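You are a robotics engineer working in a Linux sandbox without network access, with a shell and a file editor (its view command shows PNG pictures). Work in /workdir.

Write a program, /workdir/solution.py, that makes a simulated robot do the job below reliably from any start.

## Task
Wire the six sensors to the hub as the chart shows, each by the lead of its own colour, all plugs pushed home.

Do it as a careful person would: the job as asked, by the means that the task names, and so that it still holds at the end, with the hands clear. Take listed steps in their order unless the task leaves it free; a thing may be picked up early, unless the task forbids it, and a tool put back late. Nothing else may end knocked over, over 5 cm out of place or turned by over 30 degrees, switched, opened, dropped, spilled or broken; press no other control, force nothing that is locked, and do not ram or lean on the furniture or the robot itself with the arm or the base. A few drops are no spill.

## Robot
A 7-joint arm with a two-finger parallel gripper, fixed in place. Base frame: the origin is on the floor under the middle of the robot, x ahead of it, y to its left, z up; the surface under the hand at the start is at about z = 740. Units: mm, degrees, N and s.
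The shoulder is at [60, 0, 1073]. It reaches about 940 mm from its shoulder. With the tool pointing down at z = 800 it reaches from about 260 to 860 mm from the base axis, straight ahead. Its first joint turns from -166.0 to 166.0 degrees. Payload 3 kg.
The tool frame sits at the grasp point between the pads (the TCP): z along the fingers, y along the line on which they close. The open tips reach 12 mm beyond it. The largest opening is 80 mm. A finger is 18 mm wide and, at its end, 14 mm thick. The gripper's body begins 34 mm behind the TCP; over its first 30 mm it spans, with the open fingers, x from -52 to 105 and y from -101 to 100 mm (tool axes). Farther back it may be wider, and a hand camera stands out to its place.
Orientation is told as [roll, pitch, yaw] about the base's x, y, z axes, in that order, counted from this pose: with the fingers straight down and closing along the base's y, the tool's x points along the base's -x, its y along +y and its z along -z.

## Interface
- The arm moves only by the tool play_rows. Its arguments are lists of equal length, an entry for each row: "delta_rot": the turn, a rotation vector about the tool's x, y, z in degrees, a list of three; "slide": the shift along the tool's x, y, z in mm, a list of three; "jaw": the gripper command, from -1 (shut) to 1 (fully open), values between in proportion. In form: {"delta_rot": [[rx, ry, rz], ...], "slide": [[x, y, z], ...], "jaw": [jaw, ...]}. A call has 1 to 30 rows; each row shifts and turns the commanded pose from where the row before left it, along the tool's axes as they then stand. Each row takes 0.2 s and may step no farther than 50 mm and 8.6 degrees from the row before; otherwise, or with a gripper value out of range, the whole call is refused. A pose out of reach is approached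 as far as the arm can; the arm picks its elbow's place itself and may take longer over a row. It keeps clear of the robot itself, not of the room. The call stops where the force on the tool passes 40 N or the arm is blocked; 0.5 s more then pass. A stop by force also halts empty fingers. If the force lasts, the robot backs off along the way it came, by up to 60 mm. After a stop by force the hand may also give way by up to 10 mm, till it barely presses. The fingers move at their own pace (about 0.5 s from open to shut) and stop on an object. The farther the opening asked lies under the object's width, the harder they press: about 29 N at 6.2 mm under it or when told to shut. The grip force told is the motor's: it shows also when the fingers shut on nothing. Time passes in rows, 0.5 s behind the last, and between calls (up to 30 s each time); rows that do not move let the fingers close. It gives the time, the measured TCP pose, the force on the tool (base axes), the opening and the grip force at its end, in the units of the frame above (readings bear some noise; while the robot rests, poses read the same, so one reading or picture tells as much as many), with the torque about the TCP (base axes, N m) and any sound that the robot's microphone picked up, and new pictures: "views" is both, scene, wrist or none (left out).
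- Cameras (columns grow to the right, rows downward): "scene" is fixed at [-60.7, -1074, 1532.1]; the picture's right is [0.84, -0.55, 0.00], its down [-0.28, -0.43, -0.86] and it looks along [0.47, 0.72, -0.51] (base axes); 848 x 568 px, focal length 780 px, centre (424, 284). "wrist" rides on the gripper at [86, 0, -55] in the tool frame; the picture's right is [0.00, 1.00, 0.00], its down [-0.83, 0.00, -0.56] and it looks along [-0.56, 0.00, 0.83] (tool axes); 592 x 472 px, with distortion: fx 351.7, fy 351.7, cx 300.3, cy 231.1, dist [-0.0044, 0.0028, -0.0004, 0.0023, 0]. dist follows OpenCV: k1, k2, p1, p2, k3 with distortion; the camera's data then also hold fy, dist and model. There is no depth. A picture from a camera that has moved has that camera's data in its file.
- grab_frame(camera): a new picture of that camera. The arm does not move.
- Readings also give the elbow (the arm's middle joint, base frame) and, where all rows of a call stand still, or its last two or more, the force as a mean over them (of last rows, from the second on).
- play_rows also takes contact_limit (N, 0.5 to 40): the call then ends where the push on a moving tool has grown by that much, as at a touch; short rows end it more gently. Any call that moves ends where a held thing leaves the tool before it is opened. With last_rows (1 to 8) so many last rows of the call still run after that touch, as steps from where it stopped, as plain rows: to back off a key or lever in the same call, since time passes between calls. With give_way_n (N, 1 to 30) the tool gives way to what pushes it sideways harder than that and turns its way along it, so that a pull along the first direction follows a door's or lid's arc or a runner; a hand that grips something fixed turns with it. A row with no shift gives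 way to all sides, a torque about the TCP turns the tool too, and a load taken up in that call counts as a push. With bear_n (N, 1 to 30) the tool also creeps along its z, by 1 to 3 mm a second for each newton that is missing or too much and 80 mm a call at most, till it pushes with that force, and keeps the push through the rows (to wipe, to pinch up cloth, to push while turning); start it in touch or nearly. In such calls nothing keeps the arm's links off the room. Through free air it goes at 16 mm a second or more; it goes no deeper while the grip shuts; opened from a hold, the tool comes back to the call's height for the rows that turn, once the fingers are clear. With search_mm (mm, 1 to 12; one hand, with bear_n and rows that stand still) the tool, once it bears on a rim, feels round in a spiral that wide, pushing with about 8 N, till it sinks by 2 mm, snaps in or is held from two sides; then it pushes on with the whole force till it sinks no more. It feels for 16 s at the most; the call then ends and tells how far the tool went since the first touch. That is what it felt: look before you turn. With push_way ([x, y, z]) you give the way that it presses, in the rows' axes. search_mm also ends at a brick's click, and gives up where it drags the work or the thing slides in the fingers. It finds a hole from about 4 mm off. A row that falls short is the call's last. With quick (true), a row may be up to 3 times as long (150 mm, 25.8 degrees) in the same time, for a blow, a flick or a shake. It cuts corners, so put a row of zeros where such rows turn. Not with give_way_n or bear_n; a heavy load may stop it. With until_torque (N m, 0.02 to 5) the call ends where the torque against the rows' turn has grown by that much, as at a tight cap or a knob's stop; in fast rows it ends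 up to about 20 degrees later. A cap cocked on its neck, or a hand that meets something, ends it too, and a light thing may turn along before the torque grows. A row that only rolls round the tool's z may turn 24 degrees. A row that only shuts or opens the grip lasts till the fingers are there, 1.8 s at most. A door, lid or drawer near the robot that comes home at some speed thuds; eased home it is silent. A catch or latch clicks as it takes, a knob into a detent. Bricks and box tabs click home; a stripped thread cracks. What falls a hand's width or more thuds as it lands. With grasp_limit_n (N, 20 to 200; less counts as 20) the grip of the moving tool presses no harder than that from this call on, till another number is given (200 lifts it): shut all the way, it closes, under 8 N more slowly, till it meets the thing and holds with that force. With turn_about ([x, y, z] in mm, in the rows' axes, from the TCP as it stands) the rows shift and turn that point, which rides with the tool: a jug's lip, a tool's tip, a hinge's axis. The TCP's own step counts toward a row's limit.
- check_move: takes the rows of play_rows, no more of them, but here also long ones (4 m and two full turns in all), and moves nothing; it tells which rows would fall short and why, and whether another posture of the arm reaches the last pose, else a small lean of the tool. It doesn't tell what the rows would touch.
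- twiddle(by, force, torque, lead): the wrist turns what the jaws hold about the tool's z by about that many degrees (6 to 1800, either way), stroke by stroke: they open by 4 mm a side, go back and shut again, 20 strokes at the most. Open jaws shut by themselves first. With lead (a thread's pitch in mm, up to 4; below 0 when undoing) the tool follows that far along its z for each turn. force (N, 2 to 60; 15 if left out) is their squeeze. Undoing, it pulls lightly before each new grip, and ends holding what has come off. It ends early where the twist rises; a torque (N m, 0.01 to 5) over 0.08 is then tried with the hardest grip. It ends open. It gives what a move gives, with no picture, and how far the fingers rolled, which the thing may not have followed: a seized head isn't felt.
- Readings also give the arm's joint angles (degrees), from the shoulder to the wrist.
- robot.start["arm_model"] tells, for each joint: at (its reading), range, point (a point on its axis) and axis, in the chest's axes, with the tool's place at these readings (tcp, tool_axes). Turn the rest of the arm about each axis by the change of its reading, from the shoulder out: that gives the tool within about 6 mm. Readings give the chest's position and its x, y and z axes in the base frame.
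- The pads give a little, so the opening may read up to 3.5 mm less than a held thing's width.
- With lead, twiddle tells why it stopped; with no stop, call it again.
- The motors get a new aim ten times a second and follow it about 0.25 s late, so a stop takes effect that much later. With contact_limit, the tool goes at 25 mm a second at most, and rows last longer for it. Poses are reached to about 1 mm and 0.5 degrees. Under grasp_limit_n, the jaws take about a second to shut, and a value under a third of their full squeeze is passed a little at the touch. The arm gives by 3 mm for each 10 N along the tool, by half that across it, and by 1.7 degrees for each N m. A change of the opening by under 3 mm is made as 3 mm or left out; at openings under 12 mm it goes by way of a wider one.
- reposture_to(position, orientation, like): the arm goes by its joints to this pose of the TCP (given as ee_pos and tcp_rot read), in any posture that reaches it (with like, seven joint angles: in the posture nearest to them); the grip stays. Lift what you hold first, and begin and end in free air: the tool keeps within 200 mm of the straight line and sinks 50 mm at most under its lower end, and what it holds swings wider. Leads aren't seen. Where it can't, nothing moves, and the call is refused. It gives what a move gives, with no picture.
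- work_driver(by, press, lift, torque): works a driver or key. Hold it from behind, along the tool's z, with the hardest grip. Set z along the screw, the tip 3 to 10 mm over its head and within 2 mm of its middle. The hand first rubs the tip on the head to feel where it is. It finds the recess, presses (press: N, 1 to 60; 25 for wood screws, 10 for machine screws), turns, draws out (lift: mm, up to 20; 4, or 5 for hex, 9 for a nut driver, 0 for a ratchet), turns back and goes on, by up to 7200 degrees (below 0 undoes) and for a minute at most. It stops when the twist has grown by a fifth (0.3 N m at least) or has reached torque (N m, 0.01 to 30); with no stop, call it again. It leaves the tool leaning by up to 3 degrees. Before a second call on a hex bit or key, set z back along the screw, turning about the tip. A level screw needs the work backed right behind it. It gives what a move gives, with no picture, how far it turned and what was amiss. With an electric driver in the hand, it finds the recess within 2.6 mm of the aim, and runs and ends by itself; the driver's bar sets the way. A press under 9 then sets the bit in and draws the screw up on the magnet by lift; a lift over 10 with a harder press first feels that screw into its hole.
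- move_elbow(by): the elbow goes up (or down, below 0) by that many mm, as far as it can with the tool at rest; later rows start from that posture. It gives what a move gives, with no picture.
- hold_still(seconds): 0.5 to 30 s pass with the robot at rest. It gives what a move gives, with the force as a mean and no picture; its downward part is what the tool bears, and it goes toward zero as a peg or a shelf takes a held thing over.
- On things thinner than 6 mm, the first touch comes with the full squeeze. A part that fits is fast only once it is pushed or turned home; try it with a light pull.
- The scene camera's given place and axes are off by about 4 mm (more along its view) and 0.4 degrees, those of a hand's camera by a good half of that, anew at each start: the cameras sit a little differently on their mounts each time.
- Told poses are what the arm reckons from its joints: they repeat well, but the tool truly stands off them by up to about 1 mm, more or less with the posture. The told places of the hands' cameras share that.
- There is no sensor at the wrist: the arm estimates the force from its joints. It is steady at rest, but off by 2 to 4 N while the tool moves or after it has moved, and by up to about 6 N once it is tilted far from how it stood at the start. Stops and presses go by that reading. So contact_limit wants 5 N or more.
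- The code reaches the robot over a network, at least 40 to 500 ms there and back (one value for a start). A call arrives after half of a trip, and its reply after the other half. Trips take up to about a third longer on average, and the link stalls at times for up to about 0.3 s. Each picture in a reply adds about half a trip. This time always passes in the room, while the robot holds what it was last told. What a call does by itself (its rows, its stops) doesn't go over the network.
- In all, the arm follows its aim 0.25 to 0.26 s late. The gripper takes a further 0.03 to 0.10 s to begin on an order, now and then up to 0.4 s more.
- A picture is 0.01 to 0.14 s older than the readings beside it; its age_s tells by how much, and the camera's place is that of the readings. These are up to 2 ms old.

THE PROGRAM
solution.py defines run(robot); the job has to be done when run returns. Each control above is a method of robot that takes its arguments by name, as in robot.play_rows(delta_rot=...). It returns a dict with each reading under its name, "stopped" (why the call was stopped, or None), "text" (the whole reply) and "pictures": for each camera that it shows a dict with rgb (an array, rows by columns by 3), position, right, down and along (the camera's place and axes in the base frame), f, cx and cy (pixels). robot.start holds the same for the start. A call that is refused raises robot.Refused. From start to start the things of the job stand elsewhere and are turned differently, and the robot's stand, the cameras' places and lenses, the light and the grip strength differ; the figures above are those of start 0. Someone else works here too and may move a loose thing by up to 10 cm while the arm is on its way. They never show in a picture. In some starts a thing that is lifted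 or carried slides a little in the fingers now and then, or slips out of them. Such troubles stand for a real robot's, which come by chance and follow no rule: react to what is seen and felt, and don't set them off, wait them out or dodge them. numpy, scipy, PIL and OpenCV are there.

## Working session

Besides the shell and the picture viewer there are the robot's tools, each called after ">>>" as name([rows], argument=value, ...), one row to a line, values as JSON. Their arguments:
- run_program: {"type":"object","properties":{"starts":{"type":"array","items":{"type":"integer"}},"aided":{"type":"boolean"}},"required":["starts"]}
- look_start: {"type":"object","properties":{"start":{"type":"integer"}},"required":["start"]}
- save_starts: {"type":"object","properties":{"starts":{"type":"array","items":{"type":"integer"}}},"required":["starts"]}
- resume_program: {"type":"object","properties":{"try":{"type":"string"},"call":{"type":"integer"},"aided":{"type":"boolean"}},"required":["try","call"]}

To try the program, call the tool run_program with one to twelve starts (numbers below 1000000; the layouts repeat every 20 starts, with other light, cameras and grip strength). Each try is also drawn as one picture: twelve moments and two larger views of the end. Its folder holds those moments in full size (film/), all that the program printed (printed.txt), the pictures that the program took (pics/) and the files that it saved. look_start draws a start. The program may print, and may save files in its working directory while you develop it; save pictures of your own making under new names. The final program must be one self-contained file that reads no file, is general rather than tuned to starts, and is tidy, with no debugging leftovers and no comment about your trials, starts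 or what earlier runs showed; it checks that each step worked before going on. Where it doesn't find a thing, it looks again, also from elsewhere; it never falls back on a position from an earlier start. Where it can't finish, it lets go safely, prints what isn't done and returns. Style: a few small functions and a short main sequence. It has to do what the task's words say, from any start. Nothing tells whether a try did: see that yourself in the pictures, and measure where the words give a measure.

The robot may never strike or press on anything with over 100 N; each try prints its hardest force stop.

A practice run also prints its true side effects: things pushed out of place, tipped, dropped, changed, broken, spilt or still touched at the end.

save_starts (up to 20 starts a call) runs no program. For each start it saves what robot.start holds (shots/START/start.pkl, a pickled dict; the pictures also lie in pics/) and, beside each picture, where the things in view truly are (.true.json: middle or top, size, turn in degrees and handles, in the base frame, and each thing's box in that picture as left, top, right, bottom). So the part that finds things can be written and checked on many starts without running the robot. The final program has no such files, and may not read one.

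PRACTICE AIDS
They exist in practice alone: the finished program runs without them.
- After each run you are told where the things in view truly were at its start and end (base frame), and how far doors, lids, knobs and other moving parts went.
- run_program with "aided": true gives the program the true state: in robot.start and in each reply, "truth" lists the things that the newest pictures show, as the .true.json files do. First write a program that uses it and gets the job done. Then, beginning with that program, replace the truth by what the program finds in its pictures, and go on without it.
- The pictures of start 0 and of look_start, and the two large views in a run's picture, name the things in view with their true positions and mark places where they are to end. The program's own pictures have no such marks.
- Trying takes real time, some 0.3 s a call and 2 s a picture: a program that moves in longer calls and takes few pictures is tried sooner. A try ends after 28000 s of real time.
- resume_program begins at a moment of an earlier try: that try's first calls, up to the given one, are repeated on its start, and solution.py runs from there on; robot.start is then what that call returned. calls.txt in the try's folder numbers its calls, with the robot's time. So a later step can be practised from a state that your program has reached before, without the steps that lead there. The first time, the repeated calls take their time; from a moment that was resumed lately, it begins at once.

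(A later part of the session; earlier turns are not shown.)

```bash
cd /workdir && wc -l src/* && cat dev/mk.sh && cat src/a_base.py src/b_rig.py
```

```text
  330 src/a_base.py
   89 src/b_rig.py
   69 src/c_chart.py
  280 src/d_plugs.py
  196 src/e_plan.py
  288 src/f_act.py
 1252 total
#!/bin/bash
cd /workdir
if [ "$1" = final ]; then cat src/*.py > solution.py; else cat src/*.py dev/tail_log.py > solution.py; fi
python3 -m py_compile solution.py && wc -l solution.py; rm -rf __pycache__
"""Wire six sensors to a hub as the chart behind them shows.

Once the rig is found, everything is reckoned in its frame: the origin is on the bench under
the middle of the hub's face, x points into the sockets, y to the left and z up.
A pose is [x, y, z, heading, lean, roll]; a lean above zero tips the hand back from the rig.
"""
from collections import Counter
from functools import cached_property, lru_cache
from itertools import chain, combinations, product
from typing import NamedTuple

import cv2
import numpy as np
from scipy.ndimage import map_coordinates
from scipy.optimize import least_squares, linear_sum_assignment
from scipy.spatial import cKDTree
from scipy.spatial.transform import Rotation

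# The rig and the leads (mm). Lengths along a plug count from its middle toward its pin.
SENSOR_Y = {"blue": 335, "green": 255, "red": 175, "yellow": -175, "white": -255, "orange": -335}
PORT_Y = {1: 95, 2: 57, 3: 19, 4: -19, 5: -57, 6: -95}
COLOURS = ("blue", "green", "red", "yellow", "orange", "white")
BENCH_Z, SOCKET_Z = 740.0, 42.0
PLUG_TAIL, BARREL_REAR, BARREL_FRONT, PLUG_SEAT, PLUG_TIP = -26.0, -15.6, 5.5, 16.0, 26.0
PLUG_RADIUS, CABLE_RADIUS, CABLE_LENGTH = 7.4, 2.4, 400.0

# What a plug looks like: (mm along it, mm to its side, mm toward the eye, weight for its colour being there).
PROBES = np.array([(length, side * aside, near, weight) for side in (-1, 1) for lengths, aside, near, weight in (
    ((-13, -8, -3, 3), 5.7, 0, 1.3), ((-13, 3), 3, 5, 0.8), ((-13, 3), 3, -5, 0.8), ((-19, -23, -28, -32), 0.5, 0, 0.8),
    ((-13, -5, 3), 9.5, 0, -1), ((-25,), 7, -4, -1), ((13, 21), 3, 4, -1.2)) for length in lengths])

# The chart: the width of a number's box in row spacings, and each digit as one pen stroke (x, y, x, y, ...).
BOX_WIDTH = 1.34
DIGIT_STROKES = {
    1: (1, 4, 7, 0, 7, 20, 1, 20, 12, 20),
    2: (1, 4, 3, 1, 6, 0, 10, 1, 11, 5, 10, 9, 3, 15, 1, 20, 12, 20),
    3: (1, 3, 4, 0, 8, 0, 11, 3, 10, 8, 5, 10, 10, 11, 12, 15, 10, 19, 6, 20, 2, 19, 0, 16),
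    4: (10, 20, 10, 0, 8, 0, 0, 13, 0, 15, 13, 15),
    5: (11, 0, 2, 0, 1, 10, 6, 7, 10, 9, 12, 13, 10, 18, 6, 20, 2, 19, 1, 17),
    6: (11, 2, 7, 0, 3, 2, 1, 8, 1, 15, 3, 19, 7, 20, 11, 18, 12, 13, 10, 9, 6, 8, 1, 12)}

# For each colour: its hues, its least saturation, and the mix of R, G and B that brings it out.
HUES = {"blue": (212, 245, 0.42), "green": (100, 170, 0.33), "red": (-16, 11, 0.42),
        "yellow": (34, 64, 0.48), "orange": (11, 34, 0.46)}
CONTRAST = {"blue": (-1, 0, 1), "green": (-1, 1, 0), "red": (1, -1, 0),
            "yellow": (0, 1, -1), "orange": (1, 0, -1)}

# The robot (mm, degrees).
SHOULDER = np.array([60.0, 0.0, 1073.0])
WRIST_BACK, WRIST_OUT, ARM_FOLDED, ARM_SPAN = 207.0, 88.0, 285.0, 706.0
CAMERA_AT = np.array([86.0, 0.0, -55.0])
TOOL_DOWN = np.diag([-1.0, 1.0, -1.0])
HAND_CORNERS = np.array([(x, side * y, z) for side in (-1, 1) for x, y, z in (
    (-9, 30, 12), (9, 30, 12), (-20, 103, -34), (20, 103, -34), (-32, 104, -95), (32, 104, -95),
    (-52, 15, -35), (-52, 15, -85), (97, 15, -47), (112, 15, -68))], float)
CARRY_Z, RELEASE_OPENING, FINGERS_NEAREST = 78.0, 23.0, -8.0


class Setback(Exception):
    """A step did not work out."""


# ---------------------------------------------------------------- geometry and motion

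def direction(heading, pitch=0.0):
    heading, pitch = np.broadcast_arrays(np.radians(heading), np.radians(pitch))
    return np.stack([np.cos(heading) * np.cos(pitch), np.sin(heading) * np.cos(pitch), np.sin(pitch)], -1)


def heading_of(vector):
    return float(np.degrees(np.arctan2(vector[1], vector[0])))


def turn(axis, degrees):
    return Rotation.from_euler(axis, degrees, degrees=True).as_matrix()


def wrap(degrees):
    return (degrees + 180) % 360 - 180


def grid(*ranges):
    return np.stack(np.meshgrid(*ranges, indexing="ij"), -1).reshape(-1, len(ranges)).astype(float)


def axes_of(pose):
    return turn("ZXY", [pose[3], pose[5], -pose[4]]) @ TOOL_DOWN


def pose_of(position, axes):
    heading, roll, pitch = Rotation.from_matrix(axes @ TOOL_DOWN).as_euler("ZXY", degrees=True)
    return np.r_[position, heading, -pitch, roll]


def shifted(pose, by):
    return pose + np.r_[by, 0, 0, 0]


def withdrawn(pose, height):
    """The pose drawn back along the fingers until it is at this height."""
    along = axes_of(pose)[:, 2]
    return shifted(pose, along * (height - pose[2]) / along[2])


def hits_rig(pose):
    x, _, z = (pose[:3] + HAND_CORNERS @ axes_of(pose).T).T
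    return bool(np.any(x > np.interp(z, [78, 80, 92, 96], [-3, 6, 6, 19])))


class Hand:
    """Moves the tool in the work frame and keeps track of its commanded pose."""

    def __init__(self, robot):
        self.robot, self.reply = robot, robot.start
        self.origin, self.frame, self.mount = np.array([0.0, 0.0, BENCH_Z]), np.eye(3), np.zeros(6)
        self.opening, self.sounds = 80.0, ""
        self.pose = np.zeros(6)
        self.pose = self.measured()

    @property
    def width(self):
        return self.reply["grip_width"]

    @property
    def force(self):
        return self.reply["contact_force"] @ self.frame

    @property
    def holds_barrel(self):
        return 11.5 < self.width < 14.9

    @property
    def clicked(self):
        return self.sounds.rfind("snap") > self.sounds.rfind("pop")

    def measured(self):
        pose = pose_of((self.reply["ee_pos"] - self.origin) @ self.frame,
                       self.frame.T @ turn("xyz", self.reply["tcp_rot"]) @ TOOL_DOWN)
        pose[3] = self.pose[3] + wrap(pose[3] - self.pose[3])
        return pose

    def move_frame(self, origin, heading):
        """Puts the work frame at this place and heading of the present one."""
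        self.origin, self.frame = self.origin + self.frame @ origin, self.frame @ turn("z", heading)
        self.pose = np.r_[(self.pose[:3] - origin) @ turn("z", heading), self.pose[3] - heading, self.pose[4:]]

    def from_shoulder(self, pose):
        return pose[:3] - (SHOULDER - self.origin) @ self.frame

    def stretch(self, pose):
        """How far the wrist is from the shoulder at this pose."""
        along = axes_of(pose)[:, 2]
        wrist = self.from_shoulder(pose) - WRIST_BACK * along
        return np.hypot(np.linalg.norm(np.cross(wrist, along)) - WRIST_OUT, wrist @ along)

    def reaches(self, pose):
        return ARM_FOLDED <= self.stretch(pose) <= ARM_SPAN

    def within_reach(self, pose):
        way = self.from_shoulder(pose) * [1, 1, 0] * (-1 if self.stretch(pose) > ARM_SPAN else 1)
        poses = (shifted(pose, by * way / np.linalg.norm(way)) for by in range(0, 600, 3))
        return next(filter(self.reaches, poses), pose)

    def call(self, control, **arguments):
        try:
            self.reply = control(**arguments)
        except self.robot.Refused as refusal:
            raise Setback(f"a move was refused ({refusal})") from refusal
        self.sounds += str(self.reply.get("heard") or "")

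    def move(self, *goals, step=40.0, opening=None, rest=0, views=None, may_stop=False, **options):
        """Goes through the goals at `step` mm a row (one figure, or one for each goal)."""
        self.opening = self.opening if opening is None else opening
        path = [self.pose]
        for goal, size in zip(goals, np.broadcast_to(step, len(goals))):
            change = goal - path[-1]
            rows = max(np.linalg.norm(change[:3]) / size, np.abs(change[3:]).sum() / 8)
            path += list(np.linspace(path[-1], goal, int(np.ceil(rows - 1e-3)) + 1)[1:])
        path += [path[-1]] * rest
        for first in range(0, len(path) - 1, 30):
            if views and first + 31 >= len(path):
                options["views"] = views
            if not self._play(path[first:first + 31], options):
                if may_stop:
                    return False
                raise Setback(f"the arm {self.reply['stopped'] or 'fell short'}")
        return True

    def _play(self, path, options):
        axes = [axes_of(pose) for pose in path]
        turns = [Rotation.from_matrix(a.T @ b).as_rotvec(degrees=True).tolist() for a, b in zip(axes, axes[1:])]
        slides = [((q - p)[:3] @ a).tolist() for a, p, q in zip(axes, path, path[1:])]
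        jaw = [float(self.opening / 40 - 1)] * len(turns)
        self.call(self.robot.play_rows, delta_rot=turns, slide=slides, jaw=jaw, **options)
        error, force = self.measured() - path[-1], np.linalg.norm(self.force)
        lost = self.reply["stopped"] or np.abs(error).max() > 3 + 0.4 * force
        self.pose = path[-1] + error * (1 if lost else 0.3 if force < 6 else 0)
        return not (self.reply["stopped"] or lost and "out of reach" in self.reply["text"])

    def untwist(self):
        """Takes the arm's plain posture, high over the bench and well back from the rig."""
        pose = self.within_reach(np.array([-250, self.pose[1], 300, 0, 0, 0]))
        self.move(np.r_[self.pose[:2], pose[2], self.pose[3:]], may_stop=True)
        self.move(pose, may_stop=True)
        position = self.origin + self.frame @ pose[:3]
        angles = Rotation.from_matrix(self.frame).as_euler("xyz", degrees=True)
        bearing = heading_of(position - SHOULDER)
        self.call(self.robot.reposture_to, position=position.tolist(), orientation=angles.tolist(),
                  like=[bearing, 0, 0, 125, 0, 55, bearing - angles[2]])
        self.pose = self.measured()

    def set_opening(self, opening):
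        if not self.move(opening=opening, rest=2, may_stop=True):
            self.move(shifted(self.pose, [0, 0, 0.7]), rest=3, may_stop=True)

    def look(self, *goals, **options):
        if not self.move(*goals, rest=2, views="wrist", **options):
            self.move(rest=2, views="wrist")
        return View(self.reply["pictures"]["wrist"], self, self.mount)

    def settle_at(self, goal, step):
        """Goes to the goal and trims away what the arm falls short by."""
        for _ in range(3):
            self.move(goal, step=step, rest=1)
            self.pose[:3] = self.measured()[:3]
            if np.linalg.norm((goal - self.pose)[:3]) < 1.5:
                return

    def look_at(self, spot, back, height, heading=0.0, lean=0.0):
        """A picture from `back` mm before a spot on the bench and `height` mm above it."""
        pose = np.r_[[spot[0], spot[1], height] - back * direction(heading), heading, lean, 0]
        pose = self.within_reach(shifted(pose, -axes_of(pose) @ CAMERA_AT))
        view = self.look(pose, opening=80.0, may_stop=True)
        if np.abs(self.pose - pose).max() > 40 or abs(self.reply["joint angles"][4]) > 110:
            self.untwist()
            view = self.look(pose, may_stop=True)
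        return view


# ---------------------------------------------------------------- pictures

def disc(size):
    return cv2.getStructuringElement(cv2.MORPH_ELLIPSE, (int(size) | 1,) * 2)


def sample(image, pixels):
    return map_coordinates(image, [pixels[..., 1], pixels[..., 0]], order=1, mode="nearest")


class View:
    """A picture with its camera's place in the work frame."""

    def __init__(self, picture, hand, mount=np.zeros(6)):
        self.rgb = np.ascontiguousarray(picture["rgb"])
        self.focus = np.array([picture["f"], picture.get("fy", picture["f"])])
        self.middle = np.array([picture["cx"], picture["cy"]])
        self.distortion = picture.get("dist", np.zeros(5))
        self.told_eye = (picture["position"] - hand.origin) @ hand.frame
        self.told_axes = hand.frame.T @ np.array([picture["right"], picture["down"], picture["along"]]).T
        self.opening = hand.width
        self.remount(mount)

    def remount(self, mount):
        self.eye = self.told_eye + self.told_axes @ mount[:3]
        self.axes = self.told_axes @ Rotation.from_rotvec(mount[3:], degrees=True).as_matrix()

    def project(self, points):
        local = (points - self.eye) @ self.axes
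        x, y = np.moveaxis(np.clip(local[..., :2] / np.maximum(local[..., 2:], 1), -2, 2), -1, 0)
        k1, k2, p1, p2, k3 = self.distortion
        r = x * x + y * y
        radial = 1 + r * (k1 + r * (k2 + r * k3)) + 2 * (p1 * y + p2 * x)
        return np.stack([x * radial + p2 * r, y * radial + p1 * r], -1) * self.focus + self.middle

    def place(self, pixels, height):
        """Roughly where these pixels' rays meet the level of this height."""
        ray = (pixels - self.middle) / self.focus @ self.axes[:, :2].T + self.axes[:, 2]
        return self.eye + ray * (height - self.eye[2]) / np.minimum(ray[..., 2:], -1e-3)

    def scale(self, points):
        """Pixels for each mm at these points."""
        return self.focus[0] / np.maximum((points - self.eye) @ self.axes[:, 2], 1)

    def shows(self, pixels):
        """Whether pixels of a wrist picture are inside it and clear of the fingers."""
        x, y = np.moveaxis((pixels - self.middle) / self.focus, -1, 0)
        inside = np.all((pixels > 1) & (pixels < np.array(self.rgb.shape[1::-1]) - 2), -1)
        return inside & ((y < 0.24) | (np.abs(x) < (self.opening - 12) / 220))

    @cached_property
    def smooth(self):
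        return cv2.GaussianBlur(self.rgb.astype(np.float32), (0, 0), 0.7)

    @cached_property
    def masks(self):
        hue, saturation, value = cv2.split(cv2.cvtColor(self.smooth, cv2.COLOR_RGB2HSV))
        masks = {colour: ((hue - low) % 360 < high - low) & (saturation > least) & (value > 40)
                 for colour, (low, high, least) in HUES.items()}
        ground = cv2.resize(cv2.medianBlur(self.rgb.min(2)[::4, ::4].copy(), 31), value.shape[::-1])
        masks["white"] = (self.smooth.min(2) > np.minimum(1.33 * ground, 240)) & (saturation < 0.2)
        for colour in HUES:
            contrast = self.contrast(colour) * masks[colour]
            masks[colour] = contrast > 0.42 * cv2.dilate(contrast, disc(7))
        return {colour: mask.astype(np.uint8) for colour, mask in masks.items()}

    @cached_property
    def signs(self):
        """For each colour: 1 where it shows, -1 where no lead does, and 0 where it may be hidden."""
        signs = {}
        for colour, y in SENSOR_Y.items():
            covered = cv2.dilate(np.max([self.masks[other] for other in COLOURS if other != colour], 0), disc(3))
            signs[colour] = np.where(self.masks[colour], 1, np.float32(covered) - 1)
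            self.blank(signs[colour], grid([0, 50], [y - 27, y + 27], [8, 70]))
        return signs

    def blank(self, image, corners):
        cv2.fillConvexPoly(image, cv2.convexHull(np.int32(self.project(corners).round())), 0)

    def evidence(self, colour, points):
        pixels = self.project(points)
        return sample(self.signs[colour], pixels) * self.shows(pixels)

    def contrast(self, colour, samples=None):
        """An image that is bright in this colour. White needs sample pixels, to tell it from warmer metal."""
        if colour in CONTRAST:
            return np.maximum(self.smooth @ np.float32(CONTRAST[colour]), 0)
        warmth = self.smooth[..., 0] - self.smooth[..., 2]
        return np.maximum(self.smooth.min(2) - 3 * np.maximum(warmth - np.median(sample(warmth, samples)), 0), 0)


# ---------------------------------------------------------------- the rig and the chart

def sensor_blobs(view):
    """(place along the rig, place on the bench) for each patch that may be a sensor's housing."""
    blobs = []
    for colour in HUES:
        mask = cv2.morphologyEx(view.masks[colour], cv2.MORPH_CLOSE, disc(9))
        _, _, stats, middles = cv2.connectedComponentsWithStats(cv2.morphologyEx(mask, cv2.MORPH_OPEN, disc(9)))
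        for area, middle in zip(stats[1:, cv2.CC_STAT_AREA], middles[1:]):
            spot = view.place(middle, SOCKET_Z)
            if 900 < area / view.scale(spot) ** 2 < 9000:
                blobs.append((SENSOR_Y[colour], spot[:2]))
    return blobs


def row_of_sensors(blobs):
    """The rig's rough origin and heading, if four housings stand in a row at their spacing."""
    best = {}
    for (y1, spot1), (y2, spot2) in combinations(blobs, 2):
        if y1 * y2 < 0 and abs(np.linalg.norm(spot1 - spot2) / abs(y1 - y2) - 1) < 0.1:
            along = (spot1 - spot2) / (y1 - y2)
            row = {y: spot for y, spot in blobs if np.linalg.norm(spot1 + along * (y - y1) - spot) < 25}
            best = max(best, row, key=len)
    if len(best) < 4:
        return None
    along, middle = np.polyfit(list(best), list(best.values()), 1)
    heading = wrap(heading_of(along) - 90)
    return np.r_[middle, 0] - 18 * direction(heading), heading


def find_socket(view, y, slack):
    """The pixel of the empty socket near this place along the rig, or None."""
    steps = np.arange(-13 - slack, 13.1 + slack, 0.25)
    pixels = view.project(grid([0], y + steps, SOCKET_Z + steps)).reshape(len(steps), len(steps), 2)
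    radius = np.hypot(*np.mgrid[-52:53, -52:53]) / 4
    target = cv2.GaussianBlur(np.float32((radius > 9.5) | (np.abs(radius - 4.75) < 1.25)), (0, 0), 2.5)
    match = cv2.matchTemplate(sample(view.rgb.max(2).astype(np.float32), pixels), target, cv2.TM_CCOEFF_NORMED)
    _, score, _, (column, row) = cv2.minMaxLoc(match)
    whole = view.shows(pixels[row + 14:row + 91:38, column + 14:column + 91:38]).all()
    return pixels[row + 52, column + 52] if score > 0.65 and whole else None


def align_frame(hand, views, places, slack):
    """Fits the work frame and the camera's seat to the sockets. Tells how many sockets agree."""
    sights = [(view, y, pixel) for view, y in product(views, places)
              if (pixel := find_socket(view, y, slack)) is not None]
    if len(sights) < 4:
        return 0

    def misfit(x):
        for view in views:
            view.remount(x[4:])
        errors = [view.project(x[:3] + turn("z", x[3]) @ [0, y, SOCKET_Z]) - pixel for view, y, pixel in sights]
        return np.r_[np.ravel(errors), x[2] / 20, x[4:7] / 4, x[7:] / 0.5]

    fit = least_squares(misfit, least_squares(misfit, np.zeros(10), loss="soft_l1").x, loss="cauchy")
    hand.move_frame(fit.x[:3], fit.x[3])
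    hand.mount = fit.x[4:]
    errors = np.linalg.norm(fit.fun[:-7].reshape(-1, 2), axis=1)
    return len({y for (_, y, _), error in zip(sights, errors) if error < 3})


def measure_rig(hand):
    """From a rough work frame to an exact one. Tells whether all twelve sockets were found."""
    if align_frame(hand, [hand.look_at((0, 0), 330, 380, lean=15)], SENSOR_Y.values(), 38) < 5:
        return False
    stands = ((270, 25, 20), (215, -25, -5), (60, 0, 25), (-60, 30, -5), (-215, 10, 25), (-270, -35, 5))
    views = [hand.look_at((0, y), 130 + 1.5 * lean, 185 - 2.2 * lean, heading, lean) for y, heading, lean in stands]
    return align_frame(hand, views, [*SENSOR_Y.values(), *PORT_Y.values()], 14) == 12


def find_rig(hand):
    """Puts the work frame on the rig, looking all round for it if need be."""
    views = [View(picture, hand) for picture in hand.reply["pictures"].values()]
    for bearing in (20, 60, -20, -60, 0, 40, 100, -100, None):
        guess = row_of_sensors([blob for view in views for blob in sensor_blobs(view)])
        if guess:
            hand.move_frame(*guess)
            if measure_rig(hand):
                return
            views = []
        if bearing is not None:
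            outward = direction(bearing) @ hand.frame
            spot = (SHOULDER - hand.origin) @ hand.frame + 330 * outward
            views.append(hand.look_at(spot, 0, 460, heading_of(outward), 5))
            views.append(View(hand.robot.grab_frame(camera="scene")["pictures"]["scene"], hand))
    raise Setback("the rig was not found")
```

```bash
cd /workdir && cat src/e_plan.py
```

```text
# ---------------------------------------------------------------- choosing a grip

class Grip(NamedTuple):
    """The fingers come down at `landing`, slide over to the pose and shut there. `plug` is as if its cable ran straight."""
    cost: float
    plug: Plug
    pose: np.ndarray
    opening: float
    for_plugging: bool
    landing: np.ndarray = np.zeros(3)

    @property
    def behind(self):
        return np.linalg.norm(self.plug.middle - self.pose[:3])

    @property
    def way_in(self):
        above = withdrawn(self.pose, self.pose[2] + self.landing[2])
        landing = shifted(above, self.landing * [1, 1, 0])
        return [withdrawn(landing, max(CARRY_Z, landing[2] + 25)), landing, above]


def fingertip_drop(lean):
    """How far the fingers' lowest corner lies under the grasp point."""
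    return 12 * np.cos(np.radians(lean)) + 9 * abs(np.sin(np.radians(lean)))


def grip_pose(point, heading, lean, depth=4.0):
    """The pose that has a point `depth` mm past the pads' middle, or as near to that as the bench allows."""
    pose = np.r_[point, heading, lean, 0]
    return withdrawn(pose, max(point[2] + depth * np.cos(np.radians(lean)), fingertip_drop(lean) + 1))


def plugging_grips(plug):
    """Grips on the barrel that let the plug be pushed in."""
    for length, skew, lean, opening, aside, depth in product(
            (-4, -7, -1), (0, 10, -10, 20, -20), (19, 24), (28, 22), (0, 3, -3), (4, 7.5)):
        if (opening > 25 or not aside) and (depth < 5 or plug.middle[2] > 9):
            point = plug.at(length) + aside * direction(plug.heading + 90)
            cost = abs(length + 4) / 4 + (skew / 10) ** 2 + (lean - 19) / 4 + (28 - opening + abs(aside) + depth - 4) / 8
            yield Grip(cost, plug, grip_pose(point, plug.heading + skew, lean + plug.pitch, depth),
                       opening + 0.33 * abs(skew), True)


def shifting_grips(site):
    """Grips anywhere on the plug or its cable, which serve to lay the plug elsewhere."""
    holds = [(site.plug, length, 25, abs(length + 4) / 10) for length in (-4, -17, 9)]
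    behind = site.behind
    for index in range(3, len(site.cable) - 1, 2):
        heading = heading_of(site.cable[index - 1] - site.cable[index + 1])
        straight = Plug(site.plug.colour, site.cable[index] + behind[index] * direction(heading), heading)
        if behind[index + 1] - behind[index - 1] < 14:
            holds.append((straight, -behind[index], 16, behind[index] / 20))
    for (plug, length, opening, cost), skew, flip, lean in product(holds, (0, 25, -25, 45, -45), (0, 180), (6, -8, 20)):
        yield Grip(12 + cost + abs(skew) / 12 + flip / 90 + abs(lean) / 14, plug,
                   grip_pose(plug.at(length), wrap(plug.heading + skew + flip), lean), opening + 0.4 * abs(skew), False)


def in_tool(pose, points):
    x, y, z = ((points - pose[:3]) @ axes_of(pose)).T
    return x, np.abs(y), z


def at_fingers(pose, opening, points, radius):
    """Which of these round things lie under or between the fingers."""
    x, y, z = in_tool(pose, points)
    return (np.abs(x) < 9 + radius) & (z < 9 + radius) & (y < opening / 2 + 14 + radius + 0.4 * np.clip(-z - 5, 0, 30))


def under_fingers(pose, opening, points, radius):
    x, y, z = in_tool(pose, points)
    return (np.abs(x) < 11) & (z < 11 + radius) & (np.abs(y - opening / 2 - 7) < 7 + radius)


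def under_hand(pose, points, radius):
    """Which of these round things the gripper's body or its camera would press on."""
    x, y, z = in_tool(pose, points)
    body = (np.abs(x) < 20 + radius) & (y < 102 + radius) & (z < radius - 34)
    return body | ((np.abs(x - 93) < 18 + radius) & (y < 14 + radius) & (z < radius - 47))


def hindrance(hand, site, grip):
    """What stands in the way of a grip, as a cost. Cables may be nudged aside, but hardly where they leave a socket."""
    hover, landing, above = grip.way_in
    if abs(grip.pose[3]) > 125 or any(hits_rig(pose) or not hand.reaches(pose) for pose in (grip.pose, landing, hover)):
        return np.inf
    if (grip.pose[:3] + HAND_CORNERS @ axes_of(grip.pose).T)[HAND_CORNERS[:, 2] < 0, 2].min() < 10:
        return np.inf
    sweep = [*np.linspace(landing, above, 3), grip.pose]
    if any(under_hand(pose, site.other_plugs, PLUG_RADIUS + 1).any() for pose in sweep):
        return np.inf
    on_plug = [at_fingers(pose, grip.opening, site.other_plugs, PLUG_RADIUS).any() for pose in sweep]
    met = [at_fingers(pose, grip.opening, site.other_cables, 1.3) for pose in sweep]
    caught = np.sum(met[0] | (met[3] & ~met[2]))
    own = (site.cable, 3), (site.plug.spine, PLUG_RADIUS)
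    on_own = [any(under_fingers(pose, grip.opening, *part).any() for part in own) for pose in sweep]
    stiffness = np.where((site.other_cables[:, 0] > -72) & (site.other_cables[:, 2] > 28), 200, 1)
    pushed = np.any(met, 0) @ stiffness + np.sum(under_hand(grip.pose, site.other_cables, 0)) / 3
    return (60 * (on_plug[0] or on_plug[3]) + 20 * any(on_plug) + 30 * on_own[0] + 8 * any(on_own)
            + 4 * np.sqrt(caught) + np.sqrt(pushed) / 6)


def best_grip(hand, site, tries):
    """The cheapest grip. Earlier tries vary the choice, so that neither a failure nor a mere shift repeats for ever."""
    landings = [(ahead, 0, 2) for ahead in (0, 8, -8, 16, -16, 26, -26, 38, -38)]
    landings += [(*(reach * direction(way))[:2], 18) for reach in (16, 32, 48) for way in range(0, 360, 45)]
    chance = np.random.default_rng(tries["begun"])
    whims = chance.uniform(0, 2.5 * min(tries["failed"] + tries["shifted"], 3), 20)
    grips = [grip._replace(cost=grip.cost + chance.uniform(5, 6.5) * tries["failed"]) for grip in plugging_grips(site.plug)]
    grips += [grip._replace(cost=grip.cost + whims[int(grip.behind / 20)] + 3 * min(tries["shifted"], 6))
              for grip in shifting_grips(site)]
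    best = Grip(np.inf, None, None, 0, False)
    for grip in sorted(grips, key=lambda grip: grip.cost):
        if grip.cost >= best.cost or hits_rig(grip.pose) or not hand.reaches(grip.pose):
            continue
        cables = np.vstack([site.other_cables, site.cable[np.abs(site.behind - grip.behind) > 50].repeat(12, 0)])
        near = site._replace(other_cables=cables[np.abs(cables - grip.pose[:3]).max(1) < 100])
        for landing in landings:
            cost = grip.cost + np.hypot(*landing[:2]) / 10
            if cost < best.cost:
                option = grip._replace(landing=turn("z", grip.pose[3]) @ landing)
                best = min(best, option._replace(cost=cost + hindrance(hand, near, option)), key=lambda grip: grip.cost)
    if best.pose is None:
        raise Setback(f"the {site.plug.colour} plug cannot be reached")
    return best


# ---------------------------------------------------------------- choosing the order

def cable_between(one, other):
    """About where a lead's cable runs over the bench between its two plugs."""
    t = np.linspace(0, 1, 60)[:, None]
    curves = [(1 - t) ** 3 * one.at(PLUG_TAIL) + 3 * (1 - t) ** 2 * t * one.at(PLUG_TAIL - bulge)
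              + 3 * (1 - t) * t ** 2 * other.at(PLUG_TAIL - bulge) + t ** 3 * other.at(PLUG_TAIL)
              for bulge in range(20, 300, 10)]
    return min(curves, key=lambda curve: abs(np.linalg.norm(np.diff(curve, axis=0), axis=1).sum() - CABLE_LENGTH))


def crowding(plug, points):
    """From 0 to 1: how near the points come, seen from above, to where the fingers take this plug."""
    ahead, aside, _ = np.abs((points - plug.at(-4)) @ turn("z", plug.heading)).T
    gap = np.hypot(np.maximum(ahead - 8, 0), np.maximum(aside - 16, 0)).min(initial=100)
    return np.exp(-(gap / 20) ** 2)


def next_job(hand, jobs, seated):
    """Of the (plug, socket) jobs, the one to begin with so that cables least often come to lie over loose plugs."""
    homes = [seated_plug(plug.colour, y) for plug, y in jobs]
    picks = [grip_pose(plug.at(-4), plug.heading, 19) for plug, _ in jobs]
    pushes = [aim(hand, plug, pick, y) for (plug, y), pick in zip(jobs, picks)]
    leads = {colour: frozenset(i for i, (plug, _) in enumerate(jobs) if plug.colour == colour) for colour in COLOURS}

    @lru_cache(None)
    def bother(job, colour, done):
        plug = jobs[job][0]
        ends = [homes[i] if i in done else jobs[i][0] for i in leads[colour] - {job}]
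        ends += [end for end in seated if end.colour == colour]
        plugged = np.reshape([homes[i].at(np.arange(-14, 20, 8)) for i in done], (-1, 3))
        cost = 4 * under_hand(picks[job], plugged, 12).any() + 30 * under_hand(pushes[job], plugged, 10).any()
        if colour == plug.colour:
            return cost + sum(max(0, np.linalg.norm(end.middle - homes[job].middle) - 230) / 50 for end in ends)
        return cost + (3 * crowding(plug, cable_between(*ends)) if len(ends) == 2 else 0)

    @lru_cache(None)
    def cheapest(done):
        return min(((sum(bother(job, colour, done & leads[colour]) for colour in COLOURS)
                     + cheapest(done | {job})[0], job) for job in range(len(jobs)) if job not in done), default=(0, None))

    return jobs[cheapest(frozenset())[1]]


def free_spot(hand, source, behind, least, scene, own_lead=np.empty((0, 3))):
    """Where to lay a plug so that it is easily taken: facing the rig, clear of the rest, its lead slack.

    It comes from `source`, is to move by `least` mm, and is held `behind` mm along its lead; from far behind it only trails.
    """
    others = np.vstack([own_lead, *(scene.leads[other] for other in COLOURS if other != source.colour)])
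    others = others[np.abs(others[:, 1] - hand.pose[1]) < 260]
    anchors = [end.at(PLUG_TAIL) for end in scene.seated if end.colour == source.colour]

    def lying(hold):
        heading = np.clip(heading_of(source.middle - hold), -50, 50) * np.interp(behind, [70, 120], [0, 1])
        return Plug(source.colour, hold + behind * direction(heading), heading)

    def cost(hold):
        spot, drawn = lying(hold), np.linalg.norm(hold - source.middle) - behind
        span = max((np.linalg.norm(hold - anchor) for anchor in anchors), default=0)
        poses = (grip_pose(spot.at(ahead - behind), spot.heading, lean) for ahead, lean in ((25, 12), (-25, 20)))
        return (150 * crowding(spot, others) + 0.7 * np.linalg.norm(hold[:2] - hand.pose[:2]) + 3 * max(least - drawn, 0)
                + 2 * max(spot.middle[0] + 80, 0) + 12 * max(span - 0.76 * (CABLE_LENGTH - PLUG_TAIL - behind), 0)
                + 1000 * (abs(hold[1]) > 480 or not all(map(hand.reaches, poses))))

    return lying(min(grid(np.arange(-200 - min(behind, 90), -69, 10), hand.pose[1] + np.arange(-170, 171, 10),
                          [PLUG_RADIUS]), key=cost))
```

```bash
cd /workdir && cat src/f_act.py
```

```text
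# ---------------------------------------------------------------- handling

def take(hand, plug, grip):
    """Takes hold, lifts, and tells where the plug should then be."""
    hover, landing, above = grip.way_in
    view = hand.look(withdrawn(hover, hover[2] + 25), hover, opening=grip.opening)
    if gainsaid(view, plug):
        raise Setback(f"the {plug.colour} plug has moved")
    goals = [withdrawn(landing, landing[2] + 4), landing, above, withdrawn(grip.pose, grip.pose[2] + 2), grip.pose]
    hand.move(*goals, step=[5, 2.2, 4, 3, 0.6], contact_limit=9, may_stop=True)
    if np.linalg.norm((hand.measured() - grip.pose)[:3]) > 4.5:
        raise Setback(f"the fingers met something beside the {plug.colour} plug")
    hand.set_opening(0.0)
    if not (hand.holds_barrel if grip.for_plugging else 1.5 < hand.width < (4.7 if grip.behind > 35 else 17)):
        hand.set_opening(grip.opening)
        raise Setback(f"the {plug.colour} plug was not caught squarely")
    start = hand.measured()
    hand.move(above, landing, hover, step=[5, 8, 15])
    return grip.plug.squared(start).carried(start, hand.measured())


def lay_down(hand, plug, spot):
    """Lays the held plug at the spot, drawing it back a little so that it lies straight; short of it if the lead snags."""
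    now = hand.measured()
    heading = np.clip(now[3] + wrap(spot.heading - plug.heading), -110, 110)
    position = spot.middle + turn("z", spot.heading - plug.heading) @ (now[:3] - plug.middle)
    pose = np.r_[position[:2], fingertip_drop(now[4]) + 5, heading, min(now[4], 24), 0]
    while hits_rig(shifted(pose, [20, 0, 0])):
        pose[0] -= 5
    ahead, pose = hand.within_reach(shifted(pose, 15 * spot.axis + [0, 0, 2])), hand.within_reach(pose)
    lifted = withdrawn(hand.pose, max(CARRY_Z, now[2]))
    if not hand.move(lifted, withdrawn(ahead, CARRY_Z), step=5, contact_limit=6, may_stop=True):
        ahead = pose = withdrawn(0.7 * hand.pose + 0.3 * lifted, pose[2])
        while hits_rig(pose):
            pose[0] -= 5
    hand.move(ahead, pose, step=5, contact_limit=8, may_stop=True)
    let_go(hand)


def let_go(hand):
    hand.set_opening(max(hand.opening, RELEASE_OPENING))
    hand.move(withdrawn(hand.pose, max(CARRY_Z + 25, hand.pose[2])), step=15, may_stop=True)


def aim(hand, plug, pose, y):
    """The pose that seats a plug held at `pose`, rolled about the plug as far as the arm's reach demands."""
    x, aside, z = plug.axis @ axes_of(pose)
    level = axes_of([0, 0, 0, -np.degrees(np.arcsin(aside)), np.degrees(np.arctan2(z, -x)), 0])
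    seat = (plug.at(PLUG_SEAT) - pose[:3]) @ axes_of(pose)
    outward = np.sign(hand.from_shoulder(np.array([0, y, 0]))[1])
    for roll in range(0, 33, 2):
        axes = turn("x", outward * roll) @ level
        home = pose_of([0, y, SOCKET_Z] - axes @ seat, axes)
        if hand.reaches(shifted(home, [7, 0, 0])):
            break
    return home


def plug_in_fingers(hand, view, expected):
    """Where the held plug sits now, by the two ends of its barrel; it may have slid or swung between the pads."""
    if not hand.holds_barrel:
        raise Setback(f"the {expected.colour} plug has slipped")
    lefts, ups = np.arange(-2.4, 2.5, 0.3), np.arange(-12, 16, 0.2)
    rear, front = (scores.reshape(len(lefts), -1) for scores in barrel_ends(view, expected, grid([0], lefts, ups)))
    left, rear_up, front_up = np.meshgrid(lefts, ups, ups, indexing="ij")
    slope = (front_up - rear_up) / (BARREL_FRONT - BARREL_REAR)
    up, pitch = rear_up - slope * BARREL_REAR, np.degrees(slope)
    surprise = np.abs(rear_up + front_up) / 60 + np.abs(pitch) / 150 + 0.4 * np.tanh(((up + slope * PLUG_TIP) / 5) ** 2)
    scores = rear[:, :, None] + front[:, None, :] - surprise
    best = np.unravel_index(scores.argmax(), scores.shape)
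    if scores[best] < 0.6:
        return expected
    return expected.nudged(np.array([0, left[best], up[best], 0, pitch[best]]))._replace(quality=scores[best] / 2)


def start_in_hole(hand, home, in_doubt):
    """Eases the pin into its hole, feeling round for that if it meets the rim. Tells where home then is."""
    hand.settle_at(shifted(home, [-16, 0, 0]), step=6)
    unloaded = hand.force[0]
    hand.move(shifted(home, [-5.5, 0, 0]), step=2, rest=2, may_stop=True)
    if unloaded - hand.force[0] < (4.5 if in_doubt else 6.5):
        return home
    hand.move(shifted(home, [-10.5, 0, 0]), step=2, may_stop=True)
    hand.move(rest=3, bear_n=16, search_mm=6, push_way=axes_of(home)[0].tolist(), may_stop=True)
    return shifted(home, (hand.measured() - home)[:3] * [0, 1, 0.6])


def press(hand, home, force):
    """Pushes the held plug past the pose at which it should be home, till it clicks or bears this force."""
    x = home[0] + 2 + force / 3.5
    for _ in range(3):
        pushed = hand.move(np.r_[hand.pose[0], home[1:]], np.r_[min(x, FINGERS_NEAREST), home[1:]],
                           step=1.8, rest=1, contact_limit=force + 9, may_stop=True)
        if not pushed or hand.clicked or -hand.force[0] > force - 3:
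            break
        x += 1 + (force + hand.force[0]) / 3.5
    hand.move(np.r_[hand.measured()[0] - 0.3, hand.pose[1:]], step=4, may_stop=True)


def plug_in(hand, plug, y):
    """Carries the held plug to its socket, pushes it in till it clicks, and lets go."""
    held_at = hand.measured()
    ready = shifted(aim(hand, plug, held_at, y), [-30, 0, 0])
    hand.move(withdrawn(hand.pose, CARRY_Z + 5), shifted(ready, [-10, 0, CARRY_Z + 5 - ready[2]]), step=25)
    for attempt in range(3):
        view = hand.look(ready, step=12)
        plug = plug_in_fingers(hand, view, plug.carried(held_at, hand.measured()))
        held_at = hand.measured()
        home = aim(hand, plug, held_at, y)
        if not 9 < home[4] < 36 or home[0] > -17 or abs(home[2] - SOCKET_Z) > 12:
            raise Setback(f"the {plug.colour} plug sits askew in the fingers")
        home = start_in_hole(hand, home, attempt > 0)
        press(hand, home, 24 if attempt else 19)
        if hand.clicked:
            return let_go(hand)
        ready = shifted(home, [-30, 0, 0])
        hand.move(shifted(home, [-16, 0, 0]), step=3, may_stop=True)
    raise Setback(f"the {plug.colour} plug did not click home")


def take_seated(hand, plug, y):
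    """Takes hold of a plug in its socket, and tells the pose at which it is home."""
    home = aim(hand, plug, grip_pose(plug.at(-4), 0, 19), y)
    pose = shifted(home, [plug.middle[0] + PLUG_SEAT, 0, 0])
    hand.move(withdrawn(pose, CARRY_Z + 40), withdrawn(pose, CARRY_Z), opening=RELEASE_OPENING + 2)
    if hand.move(pose, step=4, contact_limit=8, may_stop=True):
        hand.set_opening(0.0)
    if not hand.holds_barrel:
        let_go(hand)
        raise Setback(f"the seated {plug.colour} plug could not be gripped")
    return home


def lay_out_afresh(hand, plug, y, scene):
    """Unplugs the held plug and lifts it till the whole lead hangs free. Lays its other end down and plugs it in again."""
    start = hand.measured()
    hand.move(shifted(hand.pose, [-25, 0, 0]), step=3)
    spot = free_spot(hand, plug, 0, 170, scene, plug.at(np.arange(-250, 0, 10)))
    x, aside, _ = spot.middle
    poses = [hand.within_reach(np.array([*place, 0, 10, 0])) for place in (
        (-200, y, 180), (-230, y, 400), (-150, aside, 560), (x + 90, aside, 500), (x + 90, aside, 420), (x - 60, aside, 250))]
    hand.move(*poses[:3], step=12)
    hand.move(*poses[3:5], step=10, rest=8)
    hand.move(poses[5], hand.within_reach(np.array([-200, y, 140, 0, 19, 0])), step=12)
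    plug_in(hand, plug.carried(start, hand.measured()), y)


def recover(hand, colour, scene):
    """After a setback: lays down whatever is still held and lifts the hand clear."""
    if hand.opening == 0 and hand.width > 1.5:
        now = hand.measured()
        plug = Plug(colour, now[:3] + 8 * direction(now[3]), now[3])
        try:
            return lay_down(hand, plug, free_spot(hand, plug, 8, 0, scene))
        except Setback as setback:
            print(f"While laying down the {colour} plug: {setback}.")
    let_go(hand)


# ---------------------------------------------------------------- the job

class Scene(NamedTuple):
    """The loose plugs, each with the socket that it is for; the seated plugs; and points of each colour's lead."""
    jobs: list
    seated: list
    leads: dict


def survey(hand, wiring, seated, variant):
    """Looks the bench over from three places, which differ with the variant."""
    back, height, aside = ((290, 330, 0), (230, 300, 70), (370, 340, -70), (160, 210, 0), (190, 190, 140),
                           (130, 230, -140))[variant % 6]
    stands = np.array([-280, 0, 280]) * (1 if hand.pose[1] < 0 else -1) + aside
    views = [hand.look_at((0, y), back, height) for y in stands]
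    scene = Scene([], list(seated.values()), {})
    for plug in scene.seated:
        blank_out(views, plug)
    for colour in COLOURS:
        points = np.vstack([view.place(np.argwhere(view.masks[colour])[::7, ::-1], 5) for view in views])
        scene.leads[colour] = points[points[:, 0] < -10]
        sockets = [y for y in wiring if wiring[y] == colour and y not in seated]
        plugs = loose_plugs(views, colour)[:len(sockets)] if sockets else []
        rows, columns = linear_sum_assignment(np.subtract.outer([plug.at(-150)[1] for plug in plugs], sockets) ** 2)
        scene.jobs.extend((plugs[row], sockets[column]) for row, column in zip(rows, columns))
    return scene


def handle_loose(hand, guess, y, scene, seated, tries):
    """Plugs in a loose plug or, where it cannot be gripped for that, lays it somewhere better."""
    site = inspect(hand, guess, scene.seated, tries["failed"])
    grip = best_grip(hand, site, tries)
    plug = take(hand, site.plug, grip)
    if grip.for_plugging:
        plug_in(hand, plug, y)
        seated[y] = seated_plug(plug.colour, y)
    else:
        least = 45 + 25 * (tries["shifted"] % 3)
        lay_down(hand, plug, free_spot(hand, site.plug, grip.behind, least, scene, site.own_lead))
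        tries["shifted"] += 1


def handle_one(hand, scene, wiring, seated, tries):
    """Does the next job. A plug that stays hidden or hemmed in is freed by way of its lead's seated end."""
    twins = {y: end for y, end in product(wiring, seated) if y not in seated and wiring[y] == wiring[end]}
    if scene.jobs:
        rounds = min(tries[y]["begun"] // 4 for _, y in scene.jobs)
        guess, y = next_job(hand, [job for job in scene.jobs if tries[job[1]]["begun"] // 4 == rounds], scene.seated)
    else:
        guess, y = None, min(wiring.keys() - seated.keys(), key=lambda y: tries[y]["failed"])
    tries[y]["begun"] += 1
    try:
        if y in twins and (tries[y]["failed"] % 3 == 2 or tries[y]["begun"] % 4 == 0):
            end = seated_plug(wiring[y], twins[y])
            take_seated(hand, end, twins[y])
            lay_out_afresh(hand, end, twins[y], scene)
        elif guess:
            handle_loose(hand, guess, y, scene, seated, tries[y])
        else:
            raise Setback("no loose plug is in sight")
        tries[y]["failed"] = 0
    except Setback:
        tries[y]["failed"] += 1
        recover(hand, wiring[y], scene)
        raise


def seated_plugs(hand, wiring, variant):
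    """Looks closely at every socket and gives the plugs that are in them."""
    back, aside = ((94, 0), (100, 20), (110, -20))[variant % 3]
    places, seated = sorted(wiring, reverse=bool(hand.pose[1] > 0)), {}
    for pair in zip(places[::2], places[1::2]):
        view = hand.look_at((0, np.mean(pair) + aside), back, 175)
        for y in pair:
            fits = [fit_plug([view], seated_plug(wiring[y], y, proud), [8, 1.5, 0.3, 3, 1]) for proud in (0, 6)]
            plug = max(fits, key=lambda fit: fit.quality)
            if plug.quality > 0.6:
                seated[y] = plug
    return seated


def push_proud_plugs(hand, seated, tries):
    """Pushes in the plugs that stand out from the rest, and tells whether there were any."""
    level = np.median([-PLUG_SEAT] * 3 + [plug.middle[0] for plug in seated.values()])
    proud = [y for y, plug in seated.items() if level - plug.middle[0] > 1 + 0.4 * tries[y]["pushed"]]
    for y in proud:
        tries[y]["pushed"] += 1
        press(hand, take_seated(hand, seated_plug(seated[y].colour, y, level - seated[y].middle[0]), y), 19)
        let_go(hand)
    return bool(proud)


def wire_up(hand, wiring, seated):
    """Goes on till every plug is seen to be home. Keeps `seated` up to date."""
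    tries, setbacks = {y: Counter() for y in wiring}, 0
    for _ in range(80):
        try:
            if setbacks or "pop" in hand.sounds or len(seated) == len(wiring):
                found = seated_plugs(hand, wiring, setbacks)
                seated.clear()
                seated.update(found)
                if not push_proud_plugs(hand, seated, tries) and len(seated) == len(wiring):
                    return
            hand.sounds = ""
            if len(seated) < len(wiring):
                handle_one(hand, survey(hand, wiring, seated, setbacks), wiring, seated, tries)
            setbacks = 0
        except Setback as setback:
            setbacks += 1
            if setbacks > 18:
                raise
            print(f"Trying again: {setback}.")
    raise Setback("the plugs could not all be got home")


def run(robot):
    hand, wiring, seated = Hand(robot), {}, {}
    try:
        find_rig(hand)
        for colour, port in read_chart(hand).items():
            wiring[SENSOR_Y[colour]] = wiring[PORT_Y[port]] = colour
        wire_up(hand, wiring, seated)
        print("All six sensors are wired.")
    except Setback as setback:
        print(f"The wiring is not finished: {setback}.")
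        for y in sorted(wiring.keys() - seated.keys()):
            print(f"The {wiring[y]} lead is not plugged into {'the hub' if y in PORT_Y.values() else 'its sensor'}.")
    let_go(hand)
    hand.move(hand.within_reach(withdrawn(hand.pose, 250)), may_stop=True)
```

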